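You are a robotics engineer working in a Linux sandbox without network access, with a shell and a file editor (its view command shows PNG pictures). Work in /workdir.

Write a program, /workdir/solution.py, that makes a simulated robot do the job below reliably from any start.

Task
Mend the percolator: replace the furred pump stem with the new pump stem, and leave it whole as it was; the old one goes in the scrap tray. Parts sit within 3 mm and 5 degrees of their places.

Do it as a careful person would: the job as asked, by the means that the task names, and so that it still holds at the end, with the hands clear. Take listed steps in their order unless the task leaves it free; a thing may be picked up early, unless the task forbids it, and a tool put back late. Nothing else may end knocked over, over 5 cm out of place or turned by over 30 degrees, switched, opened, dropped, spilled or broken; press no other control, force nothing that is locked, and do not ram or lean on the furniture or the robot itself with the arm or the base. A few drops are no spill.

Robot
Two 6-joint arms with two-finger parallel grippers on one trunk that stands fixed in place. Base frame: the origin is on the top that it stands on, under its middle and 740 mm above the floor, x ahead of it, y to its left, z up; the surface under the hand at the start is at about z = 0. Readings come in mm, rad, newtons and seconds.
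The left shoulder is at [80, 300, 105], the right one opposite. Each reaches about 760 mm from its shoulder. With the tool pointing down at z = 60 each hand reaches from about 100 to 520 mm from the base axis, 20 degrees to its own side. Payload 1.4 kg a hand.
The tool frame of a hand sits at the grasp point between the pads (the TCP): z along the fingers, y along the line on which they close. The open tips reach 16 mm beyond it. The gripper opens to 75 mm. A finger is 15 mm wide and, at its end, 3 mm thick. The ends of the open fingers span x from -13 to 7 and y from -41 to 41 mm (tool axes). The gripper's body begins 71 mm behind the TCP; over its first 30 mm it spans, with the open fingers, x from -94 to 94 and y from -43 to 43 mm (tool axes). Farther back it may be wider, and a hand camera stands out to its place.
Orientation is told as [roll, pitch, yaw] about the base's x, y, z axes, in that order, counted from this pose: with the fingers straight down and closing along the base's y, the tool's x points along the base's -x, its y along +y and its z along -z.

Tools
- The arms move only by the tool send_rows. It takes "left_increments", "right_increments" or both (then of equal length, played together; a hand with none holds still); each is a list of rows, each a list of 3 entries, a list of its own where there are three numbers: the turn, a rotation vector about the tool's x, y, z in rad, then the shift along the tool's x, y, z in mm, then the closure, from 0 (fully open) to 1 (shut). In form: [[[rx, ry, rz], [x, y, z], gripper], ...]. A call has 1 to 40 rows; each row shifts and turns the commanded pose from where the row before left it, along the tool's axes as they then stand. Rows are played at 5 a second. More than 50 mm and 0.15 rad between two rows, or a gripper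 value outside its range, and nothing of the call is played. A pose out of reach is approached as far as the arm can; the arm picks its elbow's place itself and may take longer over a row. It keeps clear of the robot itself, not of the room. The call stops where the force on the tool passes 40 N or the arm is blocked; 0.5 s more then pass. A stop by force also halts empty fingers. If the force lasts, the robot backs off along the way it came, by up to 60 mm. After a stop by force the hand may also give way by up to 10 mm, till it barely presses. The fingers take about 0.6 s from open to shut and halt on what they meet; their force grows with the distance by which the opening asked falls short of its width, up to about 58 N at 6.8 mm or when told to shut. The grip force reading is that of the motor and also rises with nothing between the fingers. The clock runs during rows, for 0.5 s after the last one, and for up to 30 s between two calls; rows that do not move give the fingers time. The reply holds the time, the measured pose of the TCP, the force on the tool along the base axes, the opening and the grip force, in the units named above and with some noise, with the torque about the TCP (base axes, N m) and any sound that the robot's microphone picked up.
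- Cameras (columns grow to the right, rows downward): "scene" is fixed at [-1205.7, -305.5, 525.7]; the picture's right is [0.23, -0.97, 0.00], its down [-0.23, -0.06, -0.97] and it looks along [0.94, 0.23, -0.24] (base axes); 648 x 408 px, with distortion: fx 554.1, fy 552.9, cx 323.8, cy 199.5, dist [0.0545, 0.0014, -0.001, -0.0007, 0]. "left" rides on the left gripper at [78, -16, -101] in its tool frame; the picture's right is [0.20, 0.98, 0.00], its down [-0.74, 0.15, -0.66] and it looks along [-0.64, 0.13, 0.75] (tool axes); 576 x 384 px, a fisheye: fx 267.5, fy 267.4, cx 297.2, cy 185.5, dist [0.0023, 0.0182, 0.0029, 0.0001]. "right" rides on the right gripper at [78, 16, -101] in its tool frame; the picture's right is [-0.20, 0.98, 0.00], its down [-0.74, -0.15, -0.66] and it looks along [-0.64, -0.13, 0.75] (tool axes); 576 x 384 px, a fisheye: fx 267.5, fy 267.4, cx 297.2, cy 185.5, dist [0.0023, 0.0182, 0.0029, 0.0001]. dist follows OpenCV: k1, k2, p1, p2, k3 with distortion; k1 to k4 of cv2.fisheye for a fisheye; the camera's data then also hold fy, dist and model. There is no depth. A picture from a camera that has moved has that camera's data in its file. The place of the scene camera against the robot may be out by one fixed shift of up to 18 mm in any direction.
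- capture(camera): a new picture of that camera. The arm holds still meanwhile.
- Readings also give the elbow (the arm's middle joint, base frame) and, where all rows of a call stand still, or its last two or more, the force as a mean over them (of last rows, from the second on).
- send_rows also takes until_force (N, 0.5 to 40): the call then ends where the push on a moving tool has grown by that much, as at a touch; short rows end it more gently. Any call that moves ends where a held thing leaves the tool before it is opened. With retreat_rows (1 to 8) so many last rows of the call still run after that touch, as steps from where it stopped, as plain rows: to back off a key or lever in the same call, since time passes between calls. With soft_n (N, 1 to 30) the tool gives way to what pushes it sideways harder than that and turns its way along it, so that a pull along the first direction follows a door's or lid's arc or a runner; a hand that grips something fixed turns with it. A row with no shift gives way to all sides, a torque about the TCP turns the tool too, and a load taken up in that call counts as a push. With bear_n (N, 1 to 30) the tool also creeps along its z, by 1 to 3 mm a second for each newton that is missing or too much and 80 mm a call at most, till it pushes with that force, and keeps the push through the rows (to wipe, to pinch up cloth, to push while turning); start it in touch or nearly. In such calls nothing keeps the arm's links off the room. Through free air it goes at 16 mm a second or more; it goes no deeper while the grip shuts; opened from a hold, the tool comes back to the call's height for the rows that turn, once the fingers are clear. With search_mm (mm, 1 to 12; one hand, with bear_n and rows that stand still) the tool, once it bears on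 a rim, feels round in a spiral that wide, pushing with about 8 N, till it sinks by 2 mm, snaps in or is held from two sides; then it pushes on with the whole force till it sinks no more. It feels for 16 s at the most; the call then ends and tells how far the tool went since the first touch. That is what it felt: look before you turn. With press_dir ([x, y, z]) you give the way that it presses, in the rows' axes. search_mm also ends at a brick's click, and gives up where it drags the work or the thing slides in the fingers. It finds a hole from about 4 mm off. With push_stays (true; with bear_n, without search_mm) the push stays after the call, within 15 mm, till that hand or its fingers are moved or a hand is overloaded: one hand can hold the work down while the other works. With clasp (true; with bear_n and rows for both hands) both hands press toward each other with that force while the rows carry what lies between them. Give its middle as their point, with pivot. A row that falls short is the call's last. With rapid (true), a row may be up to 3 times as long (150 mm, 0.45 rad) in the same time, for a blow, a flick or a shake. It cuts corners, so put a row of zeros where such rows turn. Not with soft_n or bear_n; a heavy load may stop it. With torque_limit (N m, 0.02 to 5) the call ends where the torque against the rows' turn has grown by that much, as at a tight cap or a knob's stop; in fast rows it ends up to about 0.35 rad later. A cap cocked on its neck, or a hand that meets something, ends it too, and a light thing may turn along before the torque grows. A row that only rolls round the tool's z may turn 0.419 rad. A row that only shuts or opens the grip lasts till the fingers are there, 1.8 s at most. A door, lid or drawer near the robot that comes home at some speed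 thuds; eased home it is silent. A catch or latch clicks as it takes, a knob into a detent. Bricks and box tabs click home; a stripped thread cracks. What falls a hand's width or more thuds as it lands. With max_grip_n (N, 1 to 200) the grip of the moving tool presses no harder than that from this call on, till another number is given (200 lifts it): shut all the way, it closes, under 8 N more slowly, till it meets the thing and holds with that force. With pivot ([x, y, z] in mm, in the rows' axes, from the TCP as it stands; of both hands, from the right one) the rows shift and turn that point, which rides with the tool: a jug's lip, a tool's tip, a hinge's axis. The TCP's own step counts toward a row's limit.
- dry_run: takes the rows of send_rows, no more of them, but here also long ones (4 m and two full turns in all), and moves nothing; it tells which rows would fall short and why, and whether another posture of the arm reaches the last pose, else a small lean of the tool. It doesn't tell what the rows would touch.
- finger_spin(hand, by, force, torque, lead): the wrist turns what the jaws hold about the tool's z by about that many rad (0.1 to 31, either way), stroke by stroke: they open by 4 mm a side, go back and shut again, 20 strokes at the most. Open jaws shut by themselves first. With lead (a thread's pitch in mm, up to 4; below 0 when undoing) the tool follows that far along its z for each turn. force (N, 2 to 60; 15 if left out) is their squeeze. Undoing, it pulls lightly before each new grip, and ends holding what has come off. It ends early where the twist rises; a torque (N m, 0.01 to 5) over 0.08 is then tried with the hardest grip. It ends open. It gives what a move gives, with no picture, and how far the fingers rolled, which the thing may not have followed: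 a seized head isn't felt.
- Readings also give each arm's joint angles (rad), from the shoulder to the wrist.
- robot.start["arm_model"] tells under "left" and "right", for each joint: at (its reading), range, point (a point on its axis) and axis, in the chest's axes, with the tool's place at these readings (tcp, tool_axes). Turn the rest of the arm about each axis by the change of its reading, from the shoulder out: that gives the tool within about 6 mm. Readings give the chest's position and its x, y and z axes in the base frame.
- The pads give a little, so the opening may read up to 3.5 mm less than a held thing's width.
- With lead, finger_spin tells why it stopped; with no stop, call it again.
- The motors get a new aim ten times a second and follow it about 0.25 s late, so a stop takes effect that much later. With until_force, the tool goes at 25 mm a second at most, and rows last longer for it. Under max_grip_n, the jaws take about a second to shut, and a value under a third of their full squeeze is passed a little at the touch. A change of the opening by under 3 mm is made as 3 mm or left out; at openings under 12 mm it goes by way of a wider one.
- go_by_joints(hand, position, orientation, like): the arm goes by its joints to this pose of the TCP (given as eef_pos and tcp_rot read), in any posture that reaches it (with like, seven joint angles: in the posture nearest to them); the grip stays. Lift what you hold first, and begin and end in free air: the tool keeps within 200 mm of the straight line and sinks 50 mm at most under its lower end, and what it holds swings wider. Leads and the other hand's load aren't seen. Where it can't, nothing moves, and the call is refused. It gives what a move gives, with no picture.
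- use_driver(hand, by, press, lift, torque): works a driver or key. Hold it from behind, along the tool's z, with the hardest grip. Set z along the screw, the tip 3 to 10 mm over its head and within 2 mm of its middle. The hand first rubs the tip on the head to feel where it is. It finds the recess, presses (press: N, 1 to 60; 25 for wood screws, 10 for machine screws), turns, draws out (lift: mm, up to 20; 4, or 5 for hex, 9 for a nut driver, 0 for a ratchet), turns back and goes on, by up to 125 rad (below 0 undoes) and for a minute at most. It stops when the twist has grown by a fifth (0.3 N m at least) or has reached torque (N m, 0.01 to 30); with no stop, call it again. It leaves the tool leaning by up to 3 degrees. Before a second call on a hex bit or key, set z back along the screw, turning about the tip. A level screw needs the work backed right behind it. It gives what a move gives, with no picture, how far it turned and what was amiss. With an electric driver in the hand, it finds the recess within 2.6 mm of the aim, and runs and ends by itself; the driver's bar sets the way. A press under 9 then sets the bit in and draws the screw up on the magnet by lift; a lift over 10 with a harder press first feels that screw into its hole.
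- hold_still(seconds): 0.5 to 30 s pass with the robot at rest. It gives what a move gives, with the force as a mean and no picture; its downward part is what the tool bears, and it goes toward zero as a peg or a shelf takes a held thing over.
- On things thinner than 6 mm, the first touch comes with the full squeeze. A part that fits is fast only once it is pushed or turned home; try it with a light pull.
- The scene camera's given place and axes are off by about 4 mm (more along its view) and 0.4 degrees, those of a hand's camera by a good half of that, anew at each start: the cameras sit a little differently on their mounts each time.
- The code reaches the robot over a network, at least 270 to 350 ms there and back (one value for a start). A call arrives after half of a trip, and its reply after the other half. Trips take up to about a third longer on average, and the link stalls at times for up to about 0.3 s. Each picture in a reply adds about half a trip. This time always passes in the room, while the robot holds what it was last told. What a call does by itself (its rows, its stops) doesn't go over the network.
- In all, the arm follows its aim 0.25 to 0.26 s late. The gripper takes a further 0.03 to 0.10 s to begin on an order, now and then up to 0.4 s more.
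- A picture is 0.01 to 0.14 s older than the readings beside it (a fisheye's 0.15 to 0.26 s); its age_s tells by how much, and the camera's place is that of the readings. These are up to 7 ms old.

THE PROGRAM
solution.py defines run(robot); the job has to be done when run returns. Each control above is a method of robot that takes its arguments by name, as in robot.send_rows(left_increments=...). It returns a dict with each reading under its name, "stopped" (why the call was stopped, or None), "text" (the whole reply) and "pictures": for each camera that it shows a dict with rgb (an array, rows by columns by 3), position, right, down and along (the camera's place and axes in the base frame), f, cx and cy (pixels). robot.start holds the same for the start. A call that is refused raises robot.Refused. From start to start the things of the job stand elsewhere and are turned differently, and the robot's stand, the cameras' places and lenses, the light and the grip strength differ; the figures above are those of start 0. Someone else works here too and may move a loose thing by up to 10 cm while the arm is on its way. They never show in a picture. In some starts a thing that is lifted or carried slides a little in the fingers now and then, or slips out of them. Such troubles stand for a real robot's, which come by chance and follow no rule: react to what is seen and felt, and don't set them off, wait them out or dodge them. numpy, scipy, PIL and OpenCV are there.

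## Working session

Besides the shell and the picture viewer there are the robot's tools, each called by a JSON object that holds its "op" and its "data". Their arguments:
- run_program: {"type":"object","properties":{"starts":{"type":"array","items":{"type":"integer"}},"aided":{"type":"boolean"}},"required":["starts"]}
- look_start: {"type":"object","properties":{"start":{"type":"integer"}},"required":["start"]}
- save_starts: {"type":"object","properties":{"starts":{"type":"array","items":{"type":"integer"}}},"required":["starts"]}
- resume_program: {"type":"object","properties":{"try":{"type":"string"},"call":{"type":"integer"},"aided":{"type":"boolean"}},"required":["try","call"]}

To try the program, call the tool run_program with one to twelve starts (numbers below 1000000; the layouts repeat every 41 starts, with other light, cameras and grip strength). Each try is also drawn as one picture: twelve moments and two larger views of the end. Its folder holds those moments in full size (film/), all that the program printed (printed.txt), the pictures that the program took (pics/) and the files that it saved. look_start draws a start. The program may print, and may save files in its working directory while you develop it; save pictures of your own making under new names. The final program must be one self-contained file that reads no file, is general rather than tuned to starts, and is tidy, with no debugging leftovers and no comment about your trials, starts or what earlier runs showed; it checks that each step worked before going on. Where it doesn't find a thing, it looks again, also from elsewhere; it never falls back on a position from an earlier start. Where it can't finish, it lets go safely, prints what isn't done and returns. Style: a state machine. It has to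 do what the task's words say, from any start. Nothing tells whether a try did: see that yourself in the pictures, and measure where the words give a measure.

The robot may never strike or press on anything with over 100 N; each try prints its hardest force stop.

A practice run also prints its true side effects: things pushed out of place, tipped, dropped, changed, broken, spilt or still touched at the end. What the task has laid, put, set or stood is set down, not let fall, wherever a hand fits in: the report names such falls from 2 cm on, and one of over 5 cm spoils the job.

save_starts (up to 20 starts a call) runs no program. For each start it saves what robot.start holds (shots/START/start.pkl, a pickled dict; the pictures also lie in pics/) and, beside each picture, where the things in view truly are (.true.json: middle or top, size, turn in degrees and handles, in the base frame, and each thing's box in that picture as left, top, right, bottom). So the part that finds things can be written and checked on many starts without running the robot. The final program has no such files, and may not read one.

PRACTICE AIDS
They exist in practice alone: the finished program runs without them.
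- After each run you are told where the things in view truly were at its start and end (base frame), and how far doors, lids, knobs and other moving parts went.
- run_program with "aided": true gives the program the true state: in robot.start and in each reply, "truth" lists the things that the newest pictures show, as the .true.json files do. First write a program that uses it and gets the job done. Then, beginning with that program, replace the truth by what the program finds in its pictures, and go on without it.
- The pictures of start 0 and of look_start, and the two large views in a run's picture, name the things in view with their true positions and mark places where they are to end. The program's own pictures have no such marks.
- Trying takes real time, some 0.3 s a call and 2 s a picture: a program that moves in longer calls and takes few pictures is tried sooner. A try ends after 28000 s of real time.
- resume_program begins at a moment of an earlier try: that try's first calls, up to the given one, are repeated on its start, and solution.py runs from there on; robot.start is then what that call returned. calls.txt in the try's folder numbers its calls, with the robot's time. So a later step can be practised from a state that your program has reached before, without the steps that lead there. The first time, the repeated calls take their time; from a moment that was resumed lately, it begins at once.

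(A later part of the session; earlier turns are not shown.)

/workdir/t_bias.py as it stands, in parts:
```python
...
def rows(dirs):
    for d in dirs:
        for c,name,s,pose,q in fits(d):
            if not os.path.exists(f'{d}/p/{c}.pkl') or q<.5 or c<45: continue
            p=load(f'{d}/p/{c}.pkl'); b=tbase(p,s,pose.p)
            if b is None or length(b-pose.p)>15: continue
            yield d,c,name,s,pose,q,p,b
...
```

```bash
cd /workdir && sed -n 200,331p runs/024_start13/log.txt | egrep -v "^[0-9]+ send . [0-9]+  t.*[0-9]$|CHECKPOINT|capture" | cut -c1-330
```

```text
   search_s STEM [151.  -70.6  -1.6] lean [0. 0.] q 0.83 err [-1.  -6.6 -1.6] tilt 0
   T percopot [181.0, 151.0] [0.0, 125.0] t0 | newstem [66.0, -160.0] [0.0, 137.0] t0 | percolid [259.0, 490.0] [0.0, 47.0] t0 | scraptray [300.0, -200.0] [0.0, 28.0] t0 | spreaplat [253.0, 630.0] [0.0, 15.0] t0 | furrestem [152.0, -64.0] [0.0, 137.0] t0 | grounbask [273.0, 31.0] [0.0, 40.0] t0 | baskespri [151.0, -64.0] [55.0, 
== choose call 131
== approach call 131 right new stem -> [302.9 171.    0. ] pitch 35 swings [-30.   0.]
   search_s STEM [  62.4 -157.3   -0.4] lean [0. 0.] q 0.83 err [-3.6  2.7 -0.4] tilt 0
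== grasp call 134
   fit_stan STEM [  70.5 -162.5   -3.3] lean [-0.1  0. ] q 0.42 err [ 4.5 -2.5 -3.3] tilt 0
!!  grasp Moved("the new stem isn't where it was")
   T percopot [181.0, 151.0] [0.0, 125.0] t0 | newstem [66.0, -160.0] [0.0, 137.0] t0 | percolid [259.0, 490.0] [0.0, 47.0] t0 | scraptray [300.0, -200.0] [0.0, 28.0] t0 | spreaplat [253.0, 630.0] [0.0, 15.0] t0 | furrestem [152.0, -64.0] [0.0, 137.0] t0 | grounbask [273.0, 31.0] [0.0, 40.0] t0 | baskespri [151.0, -64.0] [55.0, 
== recover call 137
138 send r 2 {'until_force': 10} t 309.3 [64.4, -151.5, 179.1] F [-0.6, -0.6, -0.8] w 74.9 0.0
   T percopot [181.0, 151.0] [0.0, 125.0] t0 | newstem [66.0, -160.0] [0.0, 137.0] t0 | percolid [259.0, 490.0] [0.0, 47.0] t0 | scraptray [300.0, -200.0] [0.0, 28.0] t0 | spreaplat [253.0, 630.0] [0.0, 15.0] t0 | furrestem [152.0, -64.0] [0.0, 137.0] t0 | grounbask [273.0, 31.0] [0.0, 40.0] t0 | baskespri [151.0, -64.0] [55.0, 
== choose call 138
== approach call 138 left spring -> new stem pitch 40 swings [ 15. -15.]
   search_s STEM [146.  -61.2  -0.8] lean [0. 0.] q 0.88 err [-6.   2.8 -0.8] tilt 0
== grasp call 141
   fit_stan STEM [147.6 -63.4  -1.7] lean [0.1 0.3] q 0.78 err [-4.4  0.6 -1.7] tilt 0
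147 send l 16 {'until_force': 5} t 336.3 [151.9, -61.3, 77.7] F [0.0, -0.4, 0.1] w 36.1 0.2
149 send l 4 {'max_grip_n': 15} t 340.8 [153.3, -61.4, 74.9] F [-0.3, -0.3, 0.5] w 13.5 14.8
== lift call 149
150 send l 16 {'until_force': 8} t 345.3 [153.3, -62.2, 168.5] F [0.1, -0.3, -0.9] w 13.3 15.1
   T percopot [181.0, 151.0] [0.0, 125.0] t0 | newstem [66.0, -160.0] [0.0, 137.0] t0 | percolid [259.0, 490.0] [0.0, 47.0] t0 | scraptray [300.0, -200.0] [0.0, 28.0] t0 | spreaplat [253.0, 630.0] [0.0, 15.0] t0 | furrestem [152.0, -64.0] [0.0, 137.0] t0 | grounbask [273.0, 31.0] [0.0, 40.0] t0 | baskespri [152.0, -66.0] [148.0,
== align call 151
   fit_stan STEM [  61.4 -160.7   -3.6] lean [ 0. -0.] q 0.82 err [-4.6 -0.7 -3.6] tilt 0
== seat call 155
159 send l 3 {'until_force': 5} t 357.0 [72.7, -162.5, 158.8] F [0.1, 0.9, -0.9] w 13.3 15.2
164 send l 40 {'until_force': 3} t 362.9 [72.4, -163.9, 157.5] F [-1.0, 1.5, -0.6] w 13.3 15.3 stopped in row 4 (left hand): TOUCH
165 send l 40 {'until_force': 3} t 364.2 [72.0, -164.6, 158.2] F [0.0, 2.4, -1.4] w 13.3 15.2 stopped in row 2 (left hand): TOUCH
   feel short 92.9
   T percopot [181.0, 151.0] [0.0, 125.0] t0 | newstem [66.0, -160.0] [0.0, 137.0] t0 | percolid [259.0, 490.0] [0.0, 47.0] t0 | scraptray [300.0, -200.0] [0.0, 28.0] t0 | spreaplat [253.0, 630.0] [0.0, 15.0] t0 | furrestem [152.0, -64.0] [0.0, 137.0] t0 | grounbask [273.0, 31.0] [0.0, 40.0] t0 | baskespri [64.0, -168.0] [147.0,
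== align call 166
   fit_stan STEM [  61.2 -159.6   -2. ] lean [0.1 0.4] q 0.83 err [-4.8  0.4 -2. ] tilt 0
== seat call 170
172 send l 3 {'until_force': 5} t 373.4 [72.4, -161.0, 161.6] F [-1.3, 0.8, -0.2] w 13.3 14.9
177 send l 40 {'until_force': 3} t 379.4 [71.2, -162.0, 157.9] F [-0.1, -1.6, 0.0] w 13.3 15.2 stopped in row 5 (left hand): TOUCH
178 send l 40 {'until_force': 3} t 381.0 [72.1, -163.8, 158.4] F [-1.3, 1.0, -0.3] w 13.3 15.3 stopped in row 3 (left hand): TOUCH
   feel short 91.6
   T percopot [181.0, 151.0] [0.0, 125.0] t0 | newstem [66.0, -160.0] [0.0, 137.0] t0 | percolid [259.0, 490.0] [0.0, 47.0] t0 | scraptray [300.0, -200.0] [0.0, 28.0] t0 | spreaplat [253.0, 630.0] [0.0, 15.0] t0 | furrestem [152.0, -64.0] [0.0, 137.0] t0 | grounbask [273.0, 31.0] [0.0, 40.0] t0 | baskespri [64.0, -166.0] [151.0,
== align call 179
   fit_stan STEM [  61.  -160.    -2.5] lean [0.1 0.4] q 0.83 err [-5.   0.  -2.5] tilt 0
== seat call 183
187 send l 3 {'until_force': 5} t 392.5 [71.4, -162.3, 159.8] F [0.7, -0.8, 1.0] w 13.3 14.5
192 send l 40 {'until_force': 3} t 398.5 [71.4, -164.3, 158.2] F [-0.9, 0.6, 0.4] w 13.3 14.8 stopped in row 4 (left hand): TOUCH
193 send l 40 {'until_force': 3} t 399.9 [71.5, -165.0, 157.7] F [-0.5, 0.3, 0.7] w 13.3 15.3 stopped in row 3 (left hand): TOUCH
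   feel short 91.3
   T percopot [181.0, 151.0] [0.0, 125.0] t0 | newstem [66.0, -160.0] [0.0, 137.0] t0 | percolid [259.0, 490.0] [0.0, 47.0] t0 | scraptray [300.0, -200.0] [0.0, 28.0] t0 | spreaplat [253.0, 630.0] [0.0, 15.0] t0 | furrestem [152.0, -64.0] [0.0, 137.0] t0 | grounbask [273.0, 31.0] [0.0, 40.0] t0 | baskespri [63.0, -166.0] [150.0,
== align call 194
   fit_stan STEM [  60.9 -159.9   -2.1] lean [0.2 0.6] q 0.81 err [-5.1  0.1 -2.1] tilt 0
== seat call 198
200 send l 3 {'until_force': 5} t 409.3 [72.7, -156.5, 160.7] F [0.1, 0.1, 0.4] w 13.3 14.5
205 send l 40 {'until_force': 3} t 415.4 [73.2, -159.3, 158.9] F [0.0, -0.3, 0.1] w 13.3 14.7 stopped in row 5 (left hand): TOUCH
206 send l 40 {'until_force': 3} t 424.3 [71.3, -157.3, 78.8] F [-0.1, -1.4, -0.2] w 13.3 14.7
207 send l 7 {'until_force': 3} t 426.1 [70.7, -158.8, 75.4] F [-0.1, 0.9, -0.1] w 13.3 14.7 stopped in row 5 (left hand): TOUCH
   feel short 9.0
== release call 207
== check call 209
   search_s STEM [  60.4 -157.7   -0.9] lean [0. 0.] q 0.85 err [-4.6  1.3 -0.9] tilt 0
   fit_stan SPRING [  58.8 -158.4   53.7] lean [ 0.4 -3. ] q 0.37 err [-5.2  0.6 -1.3] tilt 0
   T percopot [181.0, 151.0] [0.0, 125.0] t0 | newstem [65.0, -159.0] [0.0, 137.0] t0 | percolid [259.0, 490.0] [0.0, 47.0] t0 | scraptray [300.0, -200.0] [0.0, 28.0] t0 | spreaplat [253.0, 630.0] [0.0, 15.0] t0 | furrestem [152.0, -64.0] [0.0, 137.0] t0 | grounbask [273.0, 31.0] [0.0, 40.0] t0 | baskespri [64.0, -159.0] [55.0, 
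== choose call 211
== approach call 211 left new stem -> pot pitch 50 swings [-15. -30.]
```

```bash
cd /workdir && sed -n 374,461p runs/024_start13/log.txt | egrep -v "^[0-9]+ send . [0-9]+  t.*[0-9]$|CHECKPOINT|capture|   T " | cut -c1-200; for r in runs/024_* runs/023_*; do echo $r $(grep -E "^== (approach|reach|seat)" $r/log.txt | awk '/approach|reach/{printf " %s%s:", substr($5,1,1), $6} /seat/{printf "s"}'); done
```

```text
== approach call 234 right basket -> new stem pitch 35 swings [0. 0.]
   search_s BASKET [270.9  25.5  -2.3] lean [0. 0.] q 0.70 err [-2.1 -5.5 -2.3] tilt 0
== grasp call 237
   fit_stan BASKET [270.9  29.1  -2.9] lean [ 0.9 -0.1] q 0.76 err [-2.1 -1.9 -2.9] tilt 0
241 send r 6 {'until_force': 5} t 503.2 [274.7, 28.3, 43.7] F [0.8, 0.4, 0.0] w 35.9 0.1
243 send r 4 {'max_grip_n': 30} t 507.1 [273.8, 29.5, 40.7] F [-0.5, 0.4, -0.1] w 13.0 28.1
== lift call 243
244 send r 6 {'until_force': 8} t 509.3 [273.2, 29.1, 73.3] F [1.3, 1.5, -0.2] w 13.0 27.4
   fit_held BASKET [271.4  28.3  30.3] lean [1.2 0.3] q 0.84 err [-1.6 -2.7 -1.7] tilt 1
== align call 245
248 send r 10  t 517.2 [103.8, 165.9, 210.5] F [-0.5, -1.7, -1.4] w 13.0 27.5 right hand out of reach, approached as far as the arm can: row 10 (row 10: the arm would meet the other arm; short by 13.0
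   fit_held BASKET [101.9 164.8 165.6] lean [-0.1  0.2] q 0.82 err [ 1.9 -5.2  3.6] tilt 1
   fit_stan POT [177.3 150.7   1.8] lean [1.3 0.4] q 0.86 err [-4.5 -6.3  1.8] tilt 0
   fit_stan STEM [172.3 149.6   5.8] lean [2.4 0.1] q 0.66 err [-8.7 -8.4  1.8] tilt 0
== seat call 249
253 send r 3 {'until_force': 5} t 524.1 [177.1, 150.1, 190.4] F [0.2, 1.6, -0.3] w 13.0 27.1
255 send r 40 {'until_force': 3} t 527.0 [180.7, 150.6, 186.5] F [-0.5, -0.7, -0.1] w 13.0 27.3 stopped in row 5 (right hand): TOUCH
256 send r 37 {'until_force': 3} t 528.8 [181.8, 151.0, 186.3] F [-0.3, -1.4, -1.6] w 13.0 27.3 stopped in row 4 (right hand): TOUCH
   feel short 73.3
== align call 257
   fit_held BASKET [ 91.5 160.1 169.8] lean [-0.4 -0.3] q 0.82 err [ 3.5 -5.9  3.8] tilt 2
   fit_stan POT [178.7 151.    1.6] lean [1.2 0.2] q 0.88 err [-3.  -5.9  1.6] tilt 0
   fit_stan STEM [175.3 150.7   5.5] lean [ 1.4 -0.3] q 0.63 err [-5.7 -8.3  1.5] tilt 0
== seat call 261
265 send r 3 {'until_force': 5} t 542.9 [179.7, 149.3, 189.5] F [0.5, 1.4, 0.8] w 13.0 27.8
270 send r 40 {'until_force': 3} t 548.9 [181.6, 150.6, 186.4] F [-0.7, 0.4, -0.2] w 13.0 27.5 stopped in row 5 (right hand): TOUCH
271 send r 37 {'until_force': 3} t 550.7 [182.3, 151.5, 185.7] F [-0.9, -0.5, -1.7] w 13.0 27.7 stopped in row 5 (right hand): TOUCH
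   feel short 72.9
== align call 272
   fit_held BASKET [ 90.6 158.9 171.5] lean [-0.3 -0.3] q 0.82 err [ 2.6 -6.1  4.5] tilt 2
   fit_stan POT [178.1 150.9   2. ] lean [1.2 0.2] q 0.89 err [-3.6 -6.   2. ] tilt 0
   fit_stan STEM [177.1 156.5   6. ] lean [ 1.8 -2.7] q 0.59 err [-3.9 -2.5  2. ] tilt 0
== seat call 276
279 send r 3 {'until_force': 5} t 564.0 [183.5, 153.2, 189.0] F [0.0, 0.9, 0.4] w 13.0 27.7
281 send r 40 {'until_force': 3} t 573.8 [185.5, 154.0, 120.8] F [0.5, -1.1, -0.5] w 13.0 27.0 stopped in row 39 (right hand): TOUCH
   feel short 7.9
== release call 281
== check call 283
   search_s POT [180.8 151.7   0.3] lean [0. 0.] q 0.90 err [-0.9 -5.3  0.3] tilt 0
   fit_stan BASKET [183.4 152.6  75.7] lean [ 1.4 -2.1] q 0.63 err [-0.6 -4.4  0.7] tilt 0
== choose call 285
runs/024_start13 llid: lspreader: rbasket: rfurred: rnew: lspring:ssss lnew:s rbasket:sss lspreader: lspreader: lspreader:s llid:s rfurred:
runs/024_start2 llid: lspreader: lbasket: lfurred: rnew: lspring:s lnew:s lbasket:s lspreader:s llid:s
runs/024_start22 llid: lspreader: lbasket: lfurred: lspring:s lnew:s lbasket:s lspreader:s llid:s lfurred:
runs/024_start26 llid: lspreader: lbasket: lfurred: lnew: lspring:s lnew:s lbasket:s lspreader:s llid:s lfurred:
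runs/024_start3 llid: lspreader: lbasket: lfurred: rspring:s lnew:s lbasket:s lspreader:s llid:s
runs/024_start30 llid: lspreader: lbasket: lfurred: rnew: rspring:s rnew:s lbasket:ss lspreader:s llid:s rfurred:
runs/023_start0 llid: lspreader: lbasket: lfurred: lspring:ss lnew:s lbasket:s lspreader:s llid:s rfurred:
runs/023_start6 llid: lspreader: lbasket: lfurred: lspring:s lnew:s lbasket:s lspreader:s llid:s rfurred:
runs/023_start8 llid: lspreader: lbasket: lfurred: lnew: rspring:s rnew:s lbasket:s lspreader:s llid:s rfurred:
```

```bash
cd /workdir && cat vf.py && cat src/25_shapes.py && grep -n "capture" runs/024_start13/log.txt | sed -n 55,75p | tr '\n' ' '
```

```text
"""vf.py RUN_startS cols zoom size call[:SHAPE] ... : pictures with the fits made on them -> v/m.png (zoom 0: whole picture)"""
import sys,glob,core
from dims import *
def fits(d):
    F=[];f=open(d+'/fits.pkl','rb')
    while True:
        try: F.append(pickle.load(f))
        except EOFError: return F
def rundir(r): return sorted(glob.glob('/workdir/runs/0*'+r))[-1]
if __name__=='__main__':
    k=float(sys.argv[3]);size=int(sys.argv[4]);O=[];L=[]
    for a in sys.argv[5:]:
        d=rundir(sys.argv[1])
        if '/' in a: r,a=a.split('/'); d=rundir(r)
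        n,*w=a.split(':');p=load(f'{d}/p/{n}.pkl')
        items=[(getattr(core,s),pose) for c,_,s,pose,q in fits(d) if c==int(n)] if 'raw' not in w else []
        if not size or not items:
            im=cv2.resize(np.ascontiguousarray(p.rgb[:,:,::-1]),None,fx=k,fy=k,interpolation=cv2.INTER_CUBIC)
            for i,(sh,pose) in enumerate(items):
                for u in p.project(pose.to_world(visible_edges(sh,pose,p,[])[0])): cv2.circle(im,tuple(((u+.5)*k*8-4).astype(int).tolist()),6,[(0,0,255),(0,255,255),(255,0,255)][i%3],-1,cv2.LINE_AA,3)
            im=np.ascontiguousarray(im[::-1,::-1])
            if size: c=np.array(im.shape[1::-1])*[.5,.68]; x,y=(c-size*k/2).astype(int); y=min(y,im.shape[0]-int(size*k)); im=im[y:y+int(size*k),x:x+int(size*k)]
            O.append(im)
        else:
            if w: items.sort(key=lambda it:it[0] is not getattr(core,w[0]))
            O.append(draw(p,items,int(k),size))
        L.append(a)
    montage(O,'v/m.png',int(sys.argv[2]),1,L)
class Shape:
    """A turned part: its outline of (radius, height) corners, and which of its edges show in pictures."""

    def __init__(self, outline, rings, sides=()):
        self.outline = np.array(outline, float)
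        self.rings, self.sides = np.array(rings, float), np.array(sides, float).reshape(-1, 4)
        self.radius, self.height = self.outline.max(axis=0)

    def edges(self, eye):
        """Points and directions of the edges, as seen from eye (all in the part's frame)."""
        points, directions = [], []
        for r, z in self.rings:
            angles = np.linspace(0, 2 * np.pi, int(14 + 1.3 * r), endpoint=False) + bearing(eye)
            points.append(np.stack([r * np.cos(angles), r * np.sin(angles), np.full(len(angles), z)], axis=1))
            directions.append(np.stack([-np.sin(angles), np.cos(angles), 0 * angles], axis=1))
        for r0, z0, r1, z1 in self.sides:
            r, z = np.linspace((r0, z0), (r1, z1), int(min(z1 - z0, 70) / 3) + 2).T
            slope = (r1 - r0) / (z1 - z0)
            cosine = (r0 + slope * (eye[2] - z0)) / max(np.hypot(eye[0], eye[1]), 1e-6)
            for side in (-1, 1) if abs(cosine) < 1 else ():
                out = heading(bearing(eye) + side * np.arccos(cosine))
                points.append(r[:, None] * out + z[:, None] * UP)
                directions.append(np.tile(unit(slope * out + UP), (len(r), 1)))
        return np.concatenate(points), np.concatenate(directions)

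    def hides(self, points, eye):
        """Which of the points this shape hides from the eye (all in the part's frame)."""
        way = unit(eye[:2] - points[:, :2])
        hidden = np.abs(way[:, 0] * eye[1] - way[:, 1] * eye[0]) < self.radius
        points = points[hidden]
        sight = eye - points
        (r0, z0), (r1, z1) = self.outline[:-1].T, self.outline[1:].T
        r0, r1, z1 = r0 - 0.15, r1 - 0.15, np.where(np.abs(z1 - z0) < 0.01, z0 - 0.01, z1)
        slope = (r1 - r0) / (z1 - z0)
        r, rise = r0 + slope * (points[:, 2:] - z0), slope * sight[:, 2:]
        a = np.sum(sight[:, :2] ** 2, axis=1, keepdims=True) - rise ** 2
        b = np.sum(sight[:, :2] * points[:, :2], axis=1, keepdims=True) - rise * r
        c = np.sum(points[:, :2] ** 2, axis=1, keepdims=True) - r ** 2
        square = b * b - a * c
        share = (np.array([-1, 1])[:, None, None] * np.sqrt(np.abs(square)) - b) / a
        along = (points[:, 2:] + share * sight[:, 2:] - z0) / (z1 - z0)
        hit = (square > 0) & (along >= 0) & (along <= 1) & (share < 1)
        hidden[hidden] = np.any(hit & (share * np.linalg.norm(sight, axis=1, keepdims=True) > 1.5), axis=(0, 2))
        return hidden


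def upright(place):
    return Pose(place, np.eye(3))


def in_view(points, picture, screens):
    """Which of the points lie in the picture, hidden neither by the hand nor by a (shape, pose) of screens."""
    shown = sample(picture.usable, picture.project(points)) > 0.99
    for screen, place in screens:
        shown[shown] = ~screen.hides(place.to_local(points[shown]), place.to_local(picture.camera.p))
    return shown


def visible_edges(shape, pose, picture, screens):
    """Points and directions, in the part's frame, of the edges in view."""
    points, directions = shape.edges(pose.to_local(picture.camera.p))
    shown = in_view(pose.to_world(points), picture, [(shape, pose), *screens])
    return points[shown], directions[shown]


def in_picture(picture, points, directions):
    """Pixels of edge points, and the unit normals of the edges there."""
    pixels = picture.project(points)
    along = unit(picture.project(points + 0.5 * directions) - pixels)
    return pixels, along[..., ::-1] * [-1, 1]


def edge_strength(picture, pixels, normals):
    """How much more the colour changes across these edges than along them, and whether they are in view."""
    xx, xy, yy, usable = np.moveaxis(sample(picture.slopes, pixels), -1, 0)
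    nx, ny = normals[..., 0], normals[..., 1]
    across = np.maximum(nx * nx * xx + 2 * nx * ny * xy + ny * ny * yy, 0)
    return np.maximum(np.sqrt(across) - np.sqrt(np.maximum(xx + yy - across, 0)), 0), usable > 0.99


def likeness(shape, poses, pictures, screens=(), thin=1):
    """How well the pictures show the shape at each of these poses, which lie close together."""
    places, axes = np.array([t.p for t in poses]), np.array([t.R for t in poses])
    total, count = np.zeros((2, len(poses)))
    for picture in pictures:
        points, directions = visible_edges(shape, poses[len(poses) // 2], picture, screens)
        if len(points):
            strength, usable = edge_strength(picture, *in_picture(
                picture, places[:, None] + points[::thin] @ axes.transpose(0, 2, 1),
                directions[::thin] @ axes.transpose(0, 2, 1)))
            total += np.sum(usable * strength / (strength + 4), axis=1)
            count += usable.sum(axis=1)
    return total / (count + 10)


def match_edges(shape, pose, picture, screens, reach):
    """Edge points in the part's frame, with the pixels and normals of the picture's edges nearest to them."""
    points, directions = visible_edges(shape, pose, picture, screens)
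    pixels, normals = in_picture(picture, pose.to_world(points), directions @ pose.R.T)
    offsets = np.arange(-reach - 0.5, reach + 0.6, 0.5)
    if not len(points):
        return points, pixels, normals, np.zeros(0)
    strength, usable = edge_strength(picture, pixels[:, None] + offsets[:, None] * normals[:, None], normals[:, None])
    inner = strength[:, 1:-1]
    peaks = (inner >= strength[:, :-2]) & (inner > strength[:, 2:]) & usable[:, :-2] & usable[:, 2:]
    worth = peaks * inner / (inner + 4) * np.exp(-0.5 * (offsets[1:-1] / reach) ** 2)
    rows, best = np.arange(len(points)), worth.argmax(axis=1)
    before, peak, after = (strength[rows, best + i] for i in range(3))
    offset = offsets[best + 1] + 0.25 * (after - before) / np.maximum(2 * peak - before - after, 1e-6)
    weight = np.where(worth[rows, best] > 0, peak / (peak + 4), 0) * (peak > 1.2)
    return points, pixels + np.where(weight > 0, offset, 0)[:, None] * normals, normals, weight


def fit_shape(shape, guess, pictures, screens=(), spread=(5, 5, 3, 0.002, 0.002), reaches=(3, 2, 1.5, 1.5), prior=None):
    """The pose near guess at which the shape's edges fit the pictures, and the share of them that do.

    spread tells how far the place (mm) and the lean (rad) may well be from prior, or else from guess.
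    """
    prior = prior or guess

    def pose_of(x):
        return Pose(prior.p + x[:3], turn([x[3], x[4], 0]) @ prior.R)

    def residuals(x):
        pose = pose_of(x)
        return np.concatenate([np.sum((picture.project(pose.to_world(points)) - pixels) * normals, axis=1) * weight
                               for picture, (points, pixels, normals, weight) in zip(pictures, matches)])[:, None]

    x = np.concatenate([guess.p - prior.p, np.cross(prior.R[:, 2], guess.R[:, 2])[:2]])
    for reach in reaches:
        matches = [match_edges(shape, pose_of(x), picture, screens, reach) for picture in pictures]
        x = robust_fit(residuals, x, 0, spread, 0.25 * reach, 3)
    weights = np.concatenate([match[3] for match in matches])
    fitting = (weights > 0) & (np.abs(residuals(x)[:, 0]) < weights)
    return pose_of(x), float(fitting.sum() / (len(weights) + 5))


def span(reach, step):
    """Values from -reach to reach, with 0 in the middle."""
    count = int(round(reach / step))
    return step * np.arange(-count, count + 1)


def best_fit(shape, poses, pictures, screens, spread, prior, tries=4):
    """Fits the shape from the likeliest few of these poses; returns the best pose and its share of fitting edges."""
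    scores = likeness(shape, poses, pictures, screens, thin=2)
    marks = np.array([np.concatenate([pose.p, 40 * pose.R[:, 2]]) for pose in poses])
    fits = []
    for _ in range(tries):
        best = int(np.argmax(scores))
        fits.append(fit_shape(shape, poses[best], pictures, screens, spread, prior=prior))
        scores[np.linalg.norm(marks - marks[best], axis=1) < 2.0] = -1
    return max(fits, key=lambda fit: likeness(shape, [fit[0]], pictures, screens)[0])


def fit_standing(shape, guess, pictures, screens=(), across=6.0, height=4.0, lean=0.003):
    """Fits a shape that stands within so many mm of guess."""
    poses = [guess.shifted([x, y, z]) for x in span(across, 1.0) for y in span(across, 1.0) for z in span(height, 1.3)]
    return best_fit(shape, poses, pictures, screens, (across, across, max(height / 2, 0.05), lean, lean), guess)


def fit_held(shape, guess, picture, pivot):
    """Fits a shape that may have slid between the fingers and turned about the point pivot."""
    x_axis, y_axis, z_axis = picture.tool.R.T
    turned = [Pose(pivot, turn(y_axis * angle)) * guess.shifted(-pivot) for angle in span(0.21, 0.03)]
    poses = [pose.shifted(x * x_axis + z * z_axis) for pose in turned for x in span(4, 1.0) for z in span(6, 1.0)]
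    return best_fit(shape, poses, [picture], (), (4, 4, 4, 0.05, 0.05), guess, tries=6)
307:198 capture left 325:211 capture left 333:213 capture left 337:215 capture left 345:221 capture left 351:223 capture left 353:225 capture left 368:234 capture left 377:237 capture right 381:239 capture right 389:245 capture right 395:247 capture right 397:249 capture right 415:259 capture right 417:261 capture right 438:274 capture right 440:276 capture right 456:285 capture right 465:288 capture left 469:290 capture left 476:295 capture left 
```

```bash
cd /workdir && cat src/45_search.py && sed -n 1,75p src/20_pictures.py
```

```text
class Chart:
    """A square grid on the table."""

    def __init__(self, centre, reach, cell):
        self.cell = cell
        x, y = np.meshgrid(centre[0] + span(reach, cell), centre[1] + span(reach, cell), indexing="ij")
        self.points = np.stack([x, y, 0 * x], axis=-1)

    def stencil(self, reach):
        """Offsets of the cells round a cell."""
        return np.meshgrid(span(reach, self.cell), span(reach, self.cell), indexing="ij")

    def peaks(self, score, count, apart):
        """The places with the highest scores, at least so many mm apart."""
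        score, places = score.copy(), []
        for _ in range(count):
            places.append(self.points[np.unravel_index(np.argmax(score), score.shape)])
            score[np.linalg.norm(self.points - places[-1], axis=-1) < apart] = -np.inf
        return places


def spread_over(values, stencil):
    """For each cell, the sum of the values round it, weighted by the stencil."""
    return cv2.filter2D(values.astype(np.float32), -1, stencil.astype(np.float32), borderType=cv2.BORDER_CONSTANT)


def ring_evidence(chart, picture, screens, radius, z):
    """For each cell, how much of a level ring round it shows as an edge, and how much is in view."""
    pixels = picture.project(chart.points + z * UP)
    xx, xy, yy, _ = np.moveaxis(sample(picture.slopes, pixels), -1, 0)
    u, v = np.gradient(pixels, axis=(0, 1))

    def product(a, b):
        return (a[..., 0] * b[..., 0] * xx + a[..., 1] * b[..., 1] * yy
                + (a[..., 0] * b[..., 1] + a[..., 1] * b[..., 0]) * xy)

    uu, uv, vv = product(u, u), product(u, v), product(v, v)
    sharpness = np.abs(u[..., 0] * v[..., 1] - u[..., 1] * v[..., 0]) / chart.cell ** 2
    usable = in_view(chart.points + z * UP, picture, screens) * np.minimum(sharpness / 0.25, 1)
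    strength = np.sqrt(xx + yy)
    weight = usable * strength / (strength + 4) / (uu + vv + 1e-6)
    x, y = chart.stencil(radius + 5)
    ring = np.exp(-0.5 * ((np.hypot(x, y) - radius) / 1.5) ** 2)
    ring, angle = ring / ring.sum(), 2 * np.arctan2(y, x)
    edge = spread_over(weight * (uu - vv), ring * np.cos(angle)) + spread_over(weight * 2 * uv, ring * np.sin(angle))
    return cv2.dilate(edge, np.ones((3, 3), np.uint8)), spread_over(usable, ring)


def best_views(shape, pose, pictures, screens, count):
    """The pictures that show most of a shape's edges, and from nearest."""
    worth = np.array([len(visible_edges(shape, pose, picture, screens)[0]) ** 2 / length(picture.camera.p - pose.p)
                      for picture in pictures])
    return [pictures[i] for i in np.argsort(-worth)[:count] if worth[i] > 0.4 * worth.max()]


def search_standing(shape, z, centre, reach, pictures, screens=(), taken=()):
    """Seeks a shape that stands at height z within reach of centre and not at the places taken.

    Returns its pose and the share of its edges that the pictures show.
    """
    chart = Chart(centre, reach, 2.0)
    radius, height = shape.rings[0]
    edge, seen = np.sum([ring_evidence(chart, picture, screens, radius, z + height) for picture in pictures], axis=0)
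    score = edge / (seen + 0.5)
    for place in taken:
        score[np.linalg.norm(chart.points - at_height(place, 0), axis=-1) < 20] = -1
    found = [(upright(at_height(centre, z)), 0.0, 0.0)]
    for place in chart.peaks(score, 6, 12):
        guess = upright(at_height(place, z))
        views = best_views(shape, guess, pictures, screens, 3)
        fits = [fit_standing(shape, guess, [picture], screens, height=2.6) for picture in views]
        if fits:
            worth = [likeness(shape, [pose], [picture], screens)[0] for (pose, _), picture in zip(fits, views)]
            found.append((upright(np.median([pose.p for pose, _ in fits], axis=0)),
                          np.mean([share for _, share in fits]), np.mean(worth)))
    return max(found, key=lambda fit: fit[1] * fit[2])[:2]


def find_handle(pot_pose, pictures, angles):
    """The one of these bearings at which the pot's dark handle stands out, and how dark it is there."""
    directions = np.array([heading(angle) for angle in angles])
    points = pot_pose.p + HANDLE[:, :1] * directions[:, None] + HANDLE[:, 1:] * UP
    total, count = np.zeros((2, len(angles)))
    for picture in pictures:
        shown = in_view(points, picture, [(POT, pot_pose)])
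        dark = np.clip((90 - sample(picture.tones, picture.project(points)).max(axis=-1)) / 25, 0, 1)
        total, count = total + np.sum(dark * shown, axis=1), count + shown.sum(axis=1)
    score = total / (count + len(HANDLE) / 2)
    top = score > 0.8 * score.max() - 1e-9
    best = angles[np.argmax(score)]
    off = wrap(angles - best)
    top &= np.abs(off) < 0.25
    return best + np.average(off[top], weights=score[top] + 1e-9), score.max()


def looks_red(points, picture):
    return sample(picture.hues, picture.project(points))[..., 0] > 0.55


def tray_shows(pose, picture, screens):
    """Whether the picture shows the middle of the tray's floor at this pose."""
    points = box_points(pose, (TRAY_SIZE[0] - 60, TRAY_SIZE[1] - 30, TRAY_FLOOR), 5.0)
    shown = in_view(points, picture, screens)
    return shown.mean() > 0.5 and looks_red(points[shown], picture).mean() > 0.85


def find_tray(centre, reach, pictures, screens):
    """The pose of the red tray, and the share of it that looks red."""
    chart = Chart(centre, reach + TRAY_SIZE[0] / 2, 4.0)
    red, seen = np.zeros((2,) + chart.points.shape[:2])
    for picture in pictures:
        points = chart.points + TRAY_SIZE[2] / 2 * UP
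        weight = in_view(points, picture, screens) * (400 / np.linalg.norm(points - picture.camera.p, axis=-1)) ** 3
        red, seen = red + weight * looks_red(points, picture), seen + weight
    votes = (2 * red - seen) / (seen + 0.02)
    x, y = chart.stencil(0.7 * TRAY_SIZE[0])
    found = []
    for angle in np.radians(np.arange(0, 180, 4)):
        along, across = x * np.cos(angle) + y * np.sin(angle), y * np.cos(angle) - x * np.sin(angle)
        outside = np.maximum(np.abs(along) - TRAY_SIZE[0] / 2, np.abs(across) - TRAY_SIZE[1] / 2)
        inside = outside < 0
        score = spread_over(votes, (inside - 1.0 * (outside < 25) * ~inside) / inside.sum())
        best = np.unravel_index(np.argmax(score), score.shape)
        found.append((score[best], Pose(chart.points[best], turn([0, 0, angle])), inside / inside.sum(), best))
    _, pose, inside, best = max(found, key=lambda fit: fit[0])
    return pose, float(spread_over(votes > 0, inside)[best])


def bare_table(chart, pictures, screens):
    """Which cells show the bare table, or lie under one of the screens."""
    points = chart.points.reshape(-1, 3)
    hues, weights = [], []
    for picture in pictures:
        hues.append(sample(picture.hues, picture.project(points)))
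        weights.append(in_view(points, picture, screens) * (400 / np.linalg.norm(points - picture.camera.p, axis=1)) ** 2)
    hues, weights = np.array(hues), np.array(weights)
    like_table = np.zeros(weights.shape, bool)
    for arm in {picture.arm for picture in pictures}:
        own = np.array([picture.arm is arm for picture in pictures])
        table_hue = np.median(hues[own][weights[own] > 1], axis=0)
        like_table[own] = np.linalg.norm(hues[own] - table_hue, axis=-1) < max(0.1, 0.55 * length(table_hue))
    bare = np.sum(like_table * weights, axis=0) > 0.35 * weights.sum(axis=0) + 0.02
    for shape, pose in screens:
        bare |= np.linalg.norm(points - at_height(pose.p, 0), axis=1) < shape.radius + 12
    return bare.reshape(chart.points.shape[:2])


def feature_cloud(pictures, features):
    """Places of the features that are seen from well apart and lie in clusters."""
    view, track, rays = features
    origins = np.array([picture.camera.p for picture in pictures])[view]
    rays = (np.array([picture.camera.R for picture in pictures])[view] @ rays[:, :, None])[:, :, 0]
    points = triangulate(origins, rays, track)
    views = np.bincount(track)
    error = np.bincount(track, np.linalg.norm(unit(points[track] - origins) - rays, axis=1)) / views
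    mean_ray = np.stack([np.bincount(track, rays[:, i]) / views for i in range(3)], axis=1)
    points = points[(error < 0.005) & (np.linalg.norm(mean_ray, axis=1) < np.cos(0.06))]
    return points[cKDTree(points).query_ball_point(points, 45, return_length=True) >= 3]
class Picture:
    """A hand camera's picture with the camera's pose."""

    def __init__(self, data):
        self.rgb = np.asarray(data["rgb"], np.uint8)
        self.focus = np.array([data["f"], data["fy"]], float)
        self.centre = np.array([data["cx"], data["cy"]], float)
        self.dist = np.array(data["dist"], float)
        self.read_pose = Pose(data["position"], orthonormal(
            np.transpose([data["right"], data["down"], data["along"]])))
        self.camera = self.read_pose
        self.tool = None
        self.arm = None
        self.q = None
        self.usable = None

    def bend(self, angle):
        a2, k = angle * angle, self.dist
        return 1 + a2 * (k[0] + a2 * (k[1] + a2 * (k[2] + a2 * k[3])))

    def project_local(self, points):
        across = np.hypot(points[..., 0], points[..., 1]) + 1e-9
        angle = np.minimum(np.arctan2(across, points[..., 2]), 1.6)
        return points[..., :2] * (angle * self.bend(angle) / across)[..., None] * self.focus + self.centre

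    def project(self, points):
        return self.project_local(self.camera.to_local(points))

    def local_rays(self, pixels):
        flat = (np.asarray(pixels, float) - self.centre) / self.focus
        bent = np.linalg.norm(flat, axis=-1) + 1e-12
        angle = bent
        for _ in range(8):
            angle = bent / self.bend(angle)
        return np.concatenate([flat * (np.sin(angle) / bent)[..., None], np.cos(angle)[..., None]], axis=-1)

    def rays(self, pixels):
        return self.local_rays(pixels) @ self.camera.R.T

    def mask_own_hand(self, width):
        """Marks the pixels that show the room, not the fingers or the dark corners."""
        rows, cols = self.rgb.shape[:2]
        mask = np.zeros((rows, cols), np.uint8)
        cv2.circle(mask, tuple(int(c) for c in self.centre), int(1.1 * self.focus[0]), 1, -1)
        mask[:2], mask[-2:], mask[:, :2], mask[:, -2:] = 0, 0, 0, 0
        hand = np.zeros_like(mask)
        solids = [np.array(solid, float) * [1, side, 1] + [0, side * width / 2, 0]
                  for solid in FINGER_SOLIDS for side in (-1, 1)] + [np.array(PALM_SOLID, float)]
        for solid in solids:
            between = (solid[:, None] + solid[None]).reshape(-1, 3) / 2
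            outline = cv2.convexHull(np.round(self.project(self.tool.to_world(between))).astype(np.int32))
            cv2.fillConvexPoly(hand, outline, 1)
        self.usable = (mask & (1 - cv2.dilate(hand, np.ones((5, 5), np.uint8)))).astype(np.float32)

    @cached_property
    def tones(self):
        """Smoothed colours on a scale that doesn't depend on the exposure."""
        rgb = self.rgb.astype(np.float32) + 4
        level = np.percentile(rgb[self.usable > 0].mean(axis=1), 50)
        return cv2.GaussianBlur(100 * np.sqrt(rgb / level), (0, 0), 0.7).astype(np.float32)

    @cached_property
    def slopes(self):
        """Products of the colour gradients (xx, xy, yy) and the mask."""
        gx = cv2.Sobel(self.tones, cv2.CV_32F, 1, 0, scale=1 / 8)
        gy = cv2.Sobel(self.tones, cv2.CV_32F, 0, 1, scale=1 / 8)
        return np.dstack([(gx * gx).sum(2), (gx * gy).sum(2), (gy * gy).sum(2), self.usable])

    @cached_property
    def hues(self):
        """Logarithms of red and of blue over green."""
        logs = np.log(cv2.GaussianBlur(self.rgb.astype(np.float32) + 6, (0, 0), 1.0))
        return np.dstack([logs[..., 0] - logs[..., 1], logs[..., 2] - logs[..., 1]])
```

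```bash
cd /workdir && cat > springcalls.py <<'E'
import glob,re,sys
out=[]
for d in sorted(glob.glob('runs/02[34]_*')):
    L=open(d+'/log.txt').read().split('\n'); on=False; st=''; al=[]
    for l in L:
        if l.startswith('== '):
            st=l.split()[1]
            if st=='approach': on='spring' in l.split('->')[0]
        m=re.match(r'(\d+) capture',l)
        if on and m and st==sys.argv[1]: al.append(m[1])
    if al: out.append(f"{d[6:]}/{al[int(sys.argv[2])]}:raw")
print(' '.join(out))
E
python vf.py 24_start13 3 4 100 $(python springcalls.py align 1)
```

```text
(no output)
```

View /workdir/v/m.png

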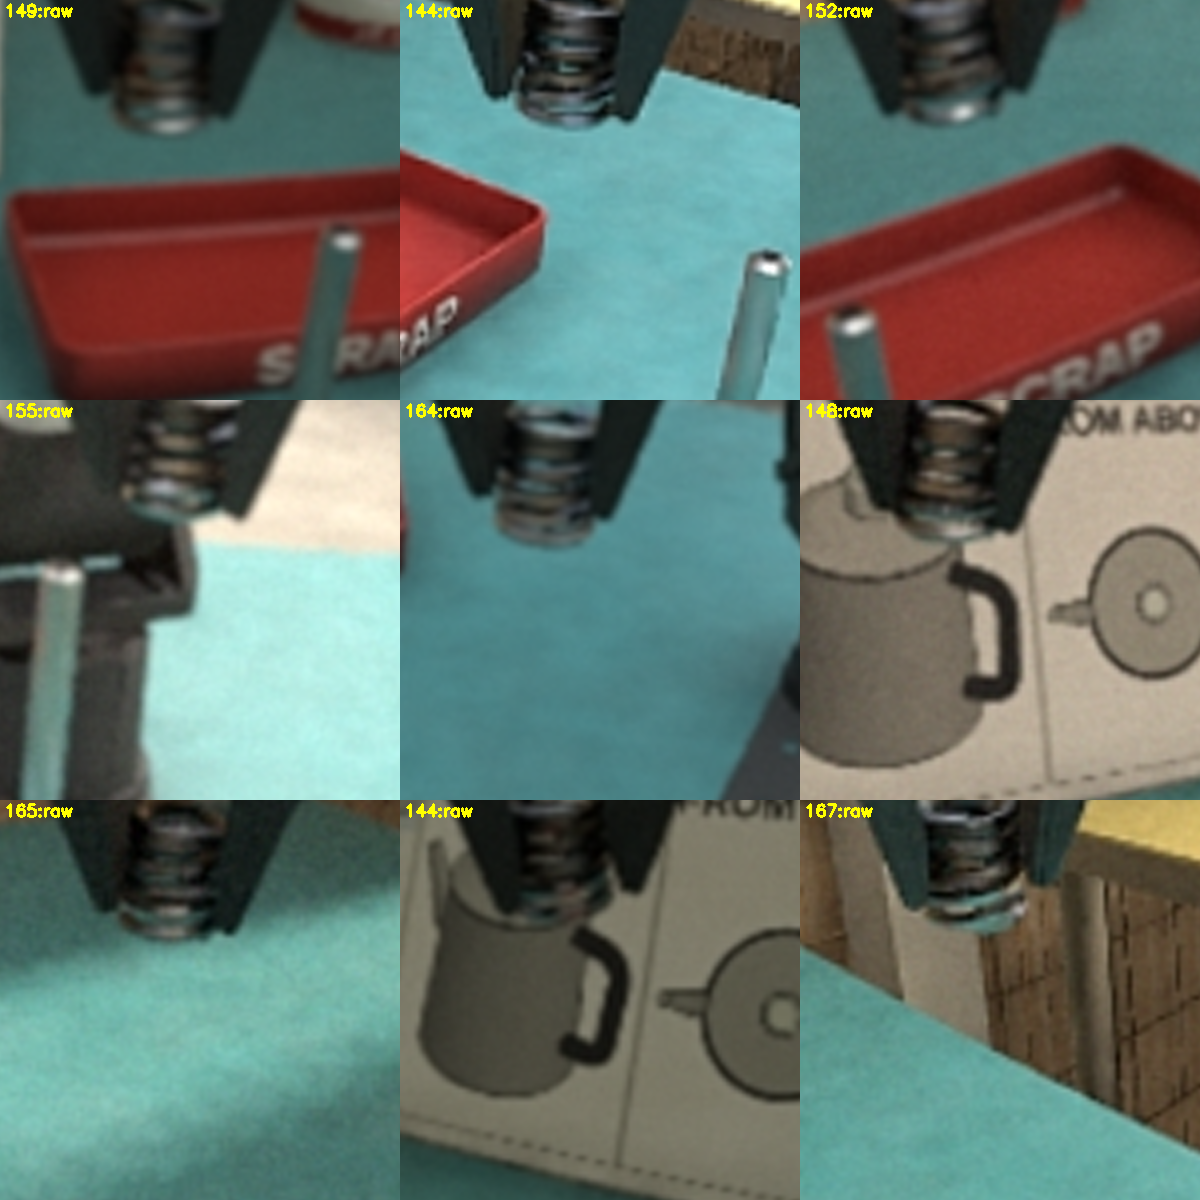

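```bash
cd /workdir && cat > t_check.py <<'E'
import glob,re,sys,numpy as np
R={}
for d in sys.argv[1:]:
    L=open(d+'/log.txt').read().split('\n'); st=''; rows=[]; name=''; short=None
    for l in L:
        if l.startswith('== '):
            if st=='check' and len(rows)>=2 and rows[-1][0]=='fit_stan':
                a,b=rows[-2],rows[-1]
                R.setdefault(b[1],[]).append(f"{d[5:]:12} host {a[1]} q{a[4]:.2f} d {np.round(b[2]-a[2],1)} lean {b[3]} q {b[4]:.2f} touch {short}")
            st=l.split()[1]; rows=[]
            if st=='seat': short=[]
        m=re.match(r'\s+(\w+) (\w+) \[(.*?)\] lean \[(.*?)\] q (\S+)',l)
        if m: rows.append((m[1],m[2],np.array(m[3].split(),float),np.array(m[4].split(),float),float(m[5])))
        m=re.match(r'\s+feel short (\S+)',l)
        if m and st=='seat': short.append(round(float(m[1])-8,1))
for k,v in R.items(): print(k); print('\n'.join(v))
E
python t_check.py runs/02[34]_*
```

```text
SPRING
023_start0   host STEM q0.79 d [ 1.1  0.8 54.8] lean [-0.8  0.5] q 0.74 touch [-0.2]
023_start6   host STEM q0.78 d [-0.2  1.5 54.5] lean [-0.1  0.3] q 0.83 touch [-1.6]
023_start8   host STEM q0.83 d [ 0.2 -0.6 54.5] lean [-0.1  0.5] q 0.57 touch [1.3]
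024_start13  host STEM q0.85 d [-1.6 -0.7 54.6] lean [ 0.4 -3. ] q 0.37 touch [1.0]
024_start2   host STEM q0.80 d [ 1.  -0.3 54.6] lean [-2.9 -1.8] q 0.69 touch [1.3]
024_start22  host STEM q0.78 d [-1.2 -0.5 55. ] lean [0.4 2.9] q 0.66 touch [-1.3]
024_start26  host STEM q0.87 d [ 0.2 -0.1 54.3] lean [-1.2 -2.6] q 0.66 touch [-1.3]
024_start3   host STEM q0.78 d [-0.7 -0.7 54. ] lean [ 0.5 -1.3] q 0.69 touch [-2.1]
024_start30  host STEM q0.83 d [ 0.9  1.1 54.5] lean [-1.7  0.3] q 0.74 touch [2.5]
STEM
023_start0   host POT q0.63 d [1.6 0.1 5.8] lean [-1.2  0.5] q 0.57 touch [3.4]
023_start6   host POT q0.83 d [1.3 2.3 4.7] lean [-1.4 -0.2] q 0.55 touch [2.2]
023_start8   host POT q0.57 d [0.3 0.3 0.8] lean [1.3 0.7] q 0.77 touch [4.2]
024_start13  host POT q0.79 d [0.4 0.2 2.8] lean [-0.4  0.6] q 0.51 touch [0.7]
024_start2   host POT q0.93 d [4.1 2.9 4.6] lean [-1.4  0.3] q 0.49 touch [-3.0]
024_start22  host POT q0.82 d [ 2.8 -3.6  3.9] lean [-0.2  1.8] q 0.78 touch [2.4]
024_start26  host POT q0.83 d [ 2.6 -1.3  3.6] lean [-0.7  1.3] q 0.73 touch [0.3]
024_start3   host POT q0.89 d [3.2 0.1 3.7] lean [-1.8  0.7] q 0.67 touch [-1.2]
024_start30  host POT q0.82 d [0.8 1.6 2.2] lean [ 0.6 -1.4] q 0.72 touch [-1.1]
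BASKET
023_start0   host POT q0.68 d [-2.3  0.3 79.4] lean [ 1.4 -0.2] q 0.58 touch [-1.1]
023_start6   host POT q0.81 d [-1.9  2.2 76.7] lean [0.2 0.5] q 0.69 touch [0.0]
023_start8   host POT q0.80 d [ 1.5 -0.1 77.1] lean [0.7 0.7] q 0.70 touch [0.2]
024_start13  host POT q0.90 d [ 2.6  0.9 75.4] lean [ 1.4 -2.1] q 0.63 touch [-0.1]
024_start2   host POT q0.91 d [ 1.4  1.7 75.9] lean [0.2 1. ] q 0.64 touch [-1.9]
024_start22  host POT q0.86 d [ 2.2 -0.7 75.9] lean [0.8 0.6] q 0.67 touch [1.7]
024_start26  host POT q0.82 d [-1.   1.8 76.1] lean [1.6 0.5] q 0.67 touch [-0.8]
024_start3   host POT q0.90 d [ 1.8 -0.5 74.5] lean [-0.2  1.2] q 0.72 touch [-0.6]
024_start30  host POT q0.84 d [-0.7 -1.1 76.6] lean [0.5 0.7] q 0.65 touch [-2.3]
SPREADER
023_start0   host POT q0.52 d [  0.6   0.5 116.9] lean [-1.2  1.1] q 0.66 touch [0.9]
023_start6   host POT q0.83 d [ -1.7   1.2 116.6] lean [0.1 0.6] q 0.76 touch [1.3]
023_start8   host POT q0.86 d [  0.3   1.8 117.1] lean [0.6 0.8] q 0.83 touch [-0.1]
024_start13  host POT q0.84 d [  0.2   0.6 117.3] lean [0.1 0.7] q 0.81 touch [3.6]
024_start2   host POT q0.92 d [1.00e-01 3.40e+00 1.18e+02] lean [0.6 0.9] q 0.74 touch [-0.9]
024_start22  host POT q0.77 d [ -0.2   2.  117.9] lean [0.5 0.8] q 0.79 touch [2.6]
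024_start26  host POT q0.80 d [ -0.6   2.1 117.6] lean [ 1.4 -0.4] q 0.69 touch [0.5]
024_start3   host POT q0.92 d [ -0.6   2.3 116.6] lean [-0.4  1.2] q 0.76 touch [-0.9]
024_start30  host POT q0.88 d [ -2.9   1.7 118.5] lean [-0.1  1. ] q 0.79 touch [-0.9]
LID
023_start0   host LID q0.68 d [-0.7  0.2  0. ] lean [ 1.8 -0.3] q 0.80 touch [2.8, 6.3]
023_start6   host LID q0.83 d [-0.2  0.1  0.2] lean [0.8 0.1] q 0.83 touch [2.3, 5.9]
023_start8   host LID q0.91 d [-0.1  0.   0.1] lean [0.8 0. ] q 0.91 touch [1.7, 5.1]
024_start13  host LID q0.80 d [ 0.1 -0.1 -0.1] lean [0.1 0.4] q 0.80 touch [2.5, 5.6]
024_start22  host LID q0.88 d [-0.2  0.4  0.3] lean [ 0.9 -0.2] q 0.87 touch [3.1, 7.4]
024_start26  host LID q0.75 d [-0.5  0.2  0.1] lean [1.5 0.1] q 0.81 touch [1.7, 4.8]
024_start30  host LID q0.83 d [ 0.1 -0.2 -0.1] lean [0.4 0.5] q 0.83 touch [-0.7, 3.6]
```

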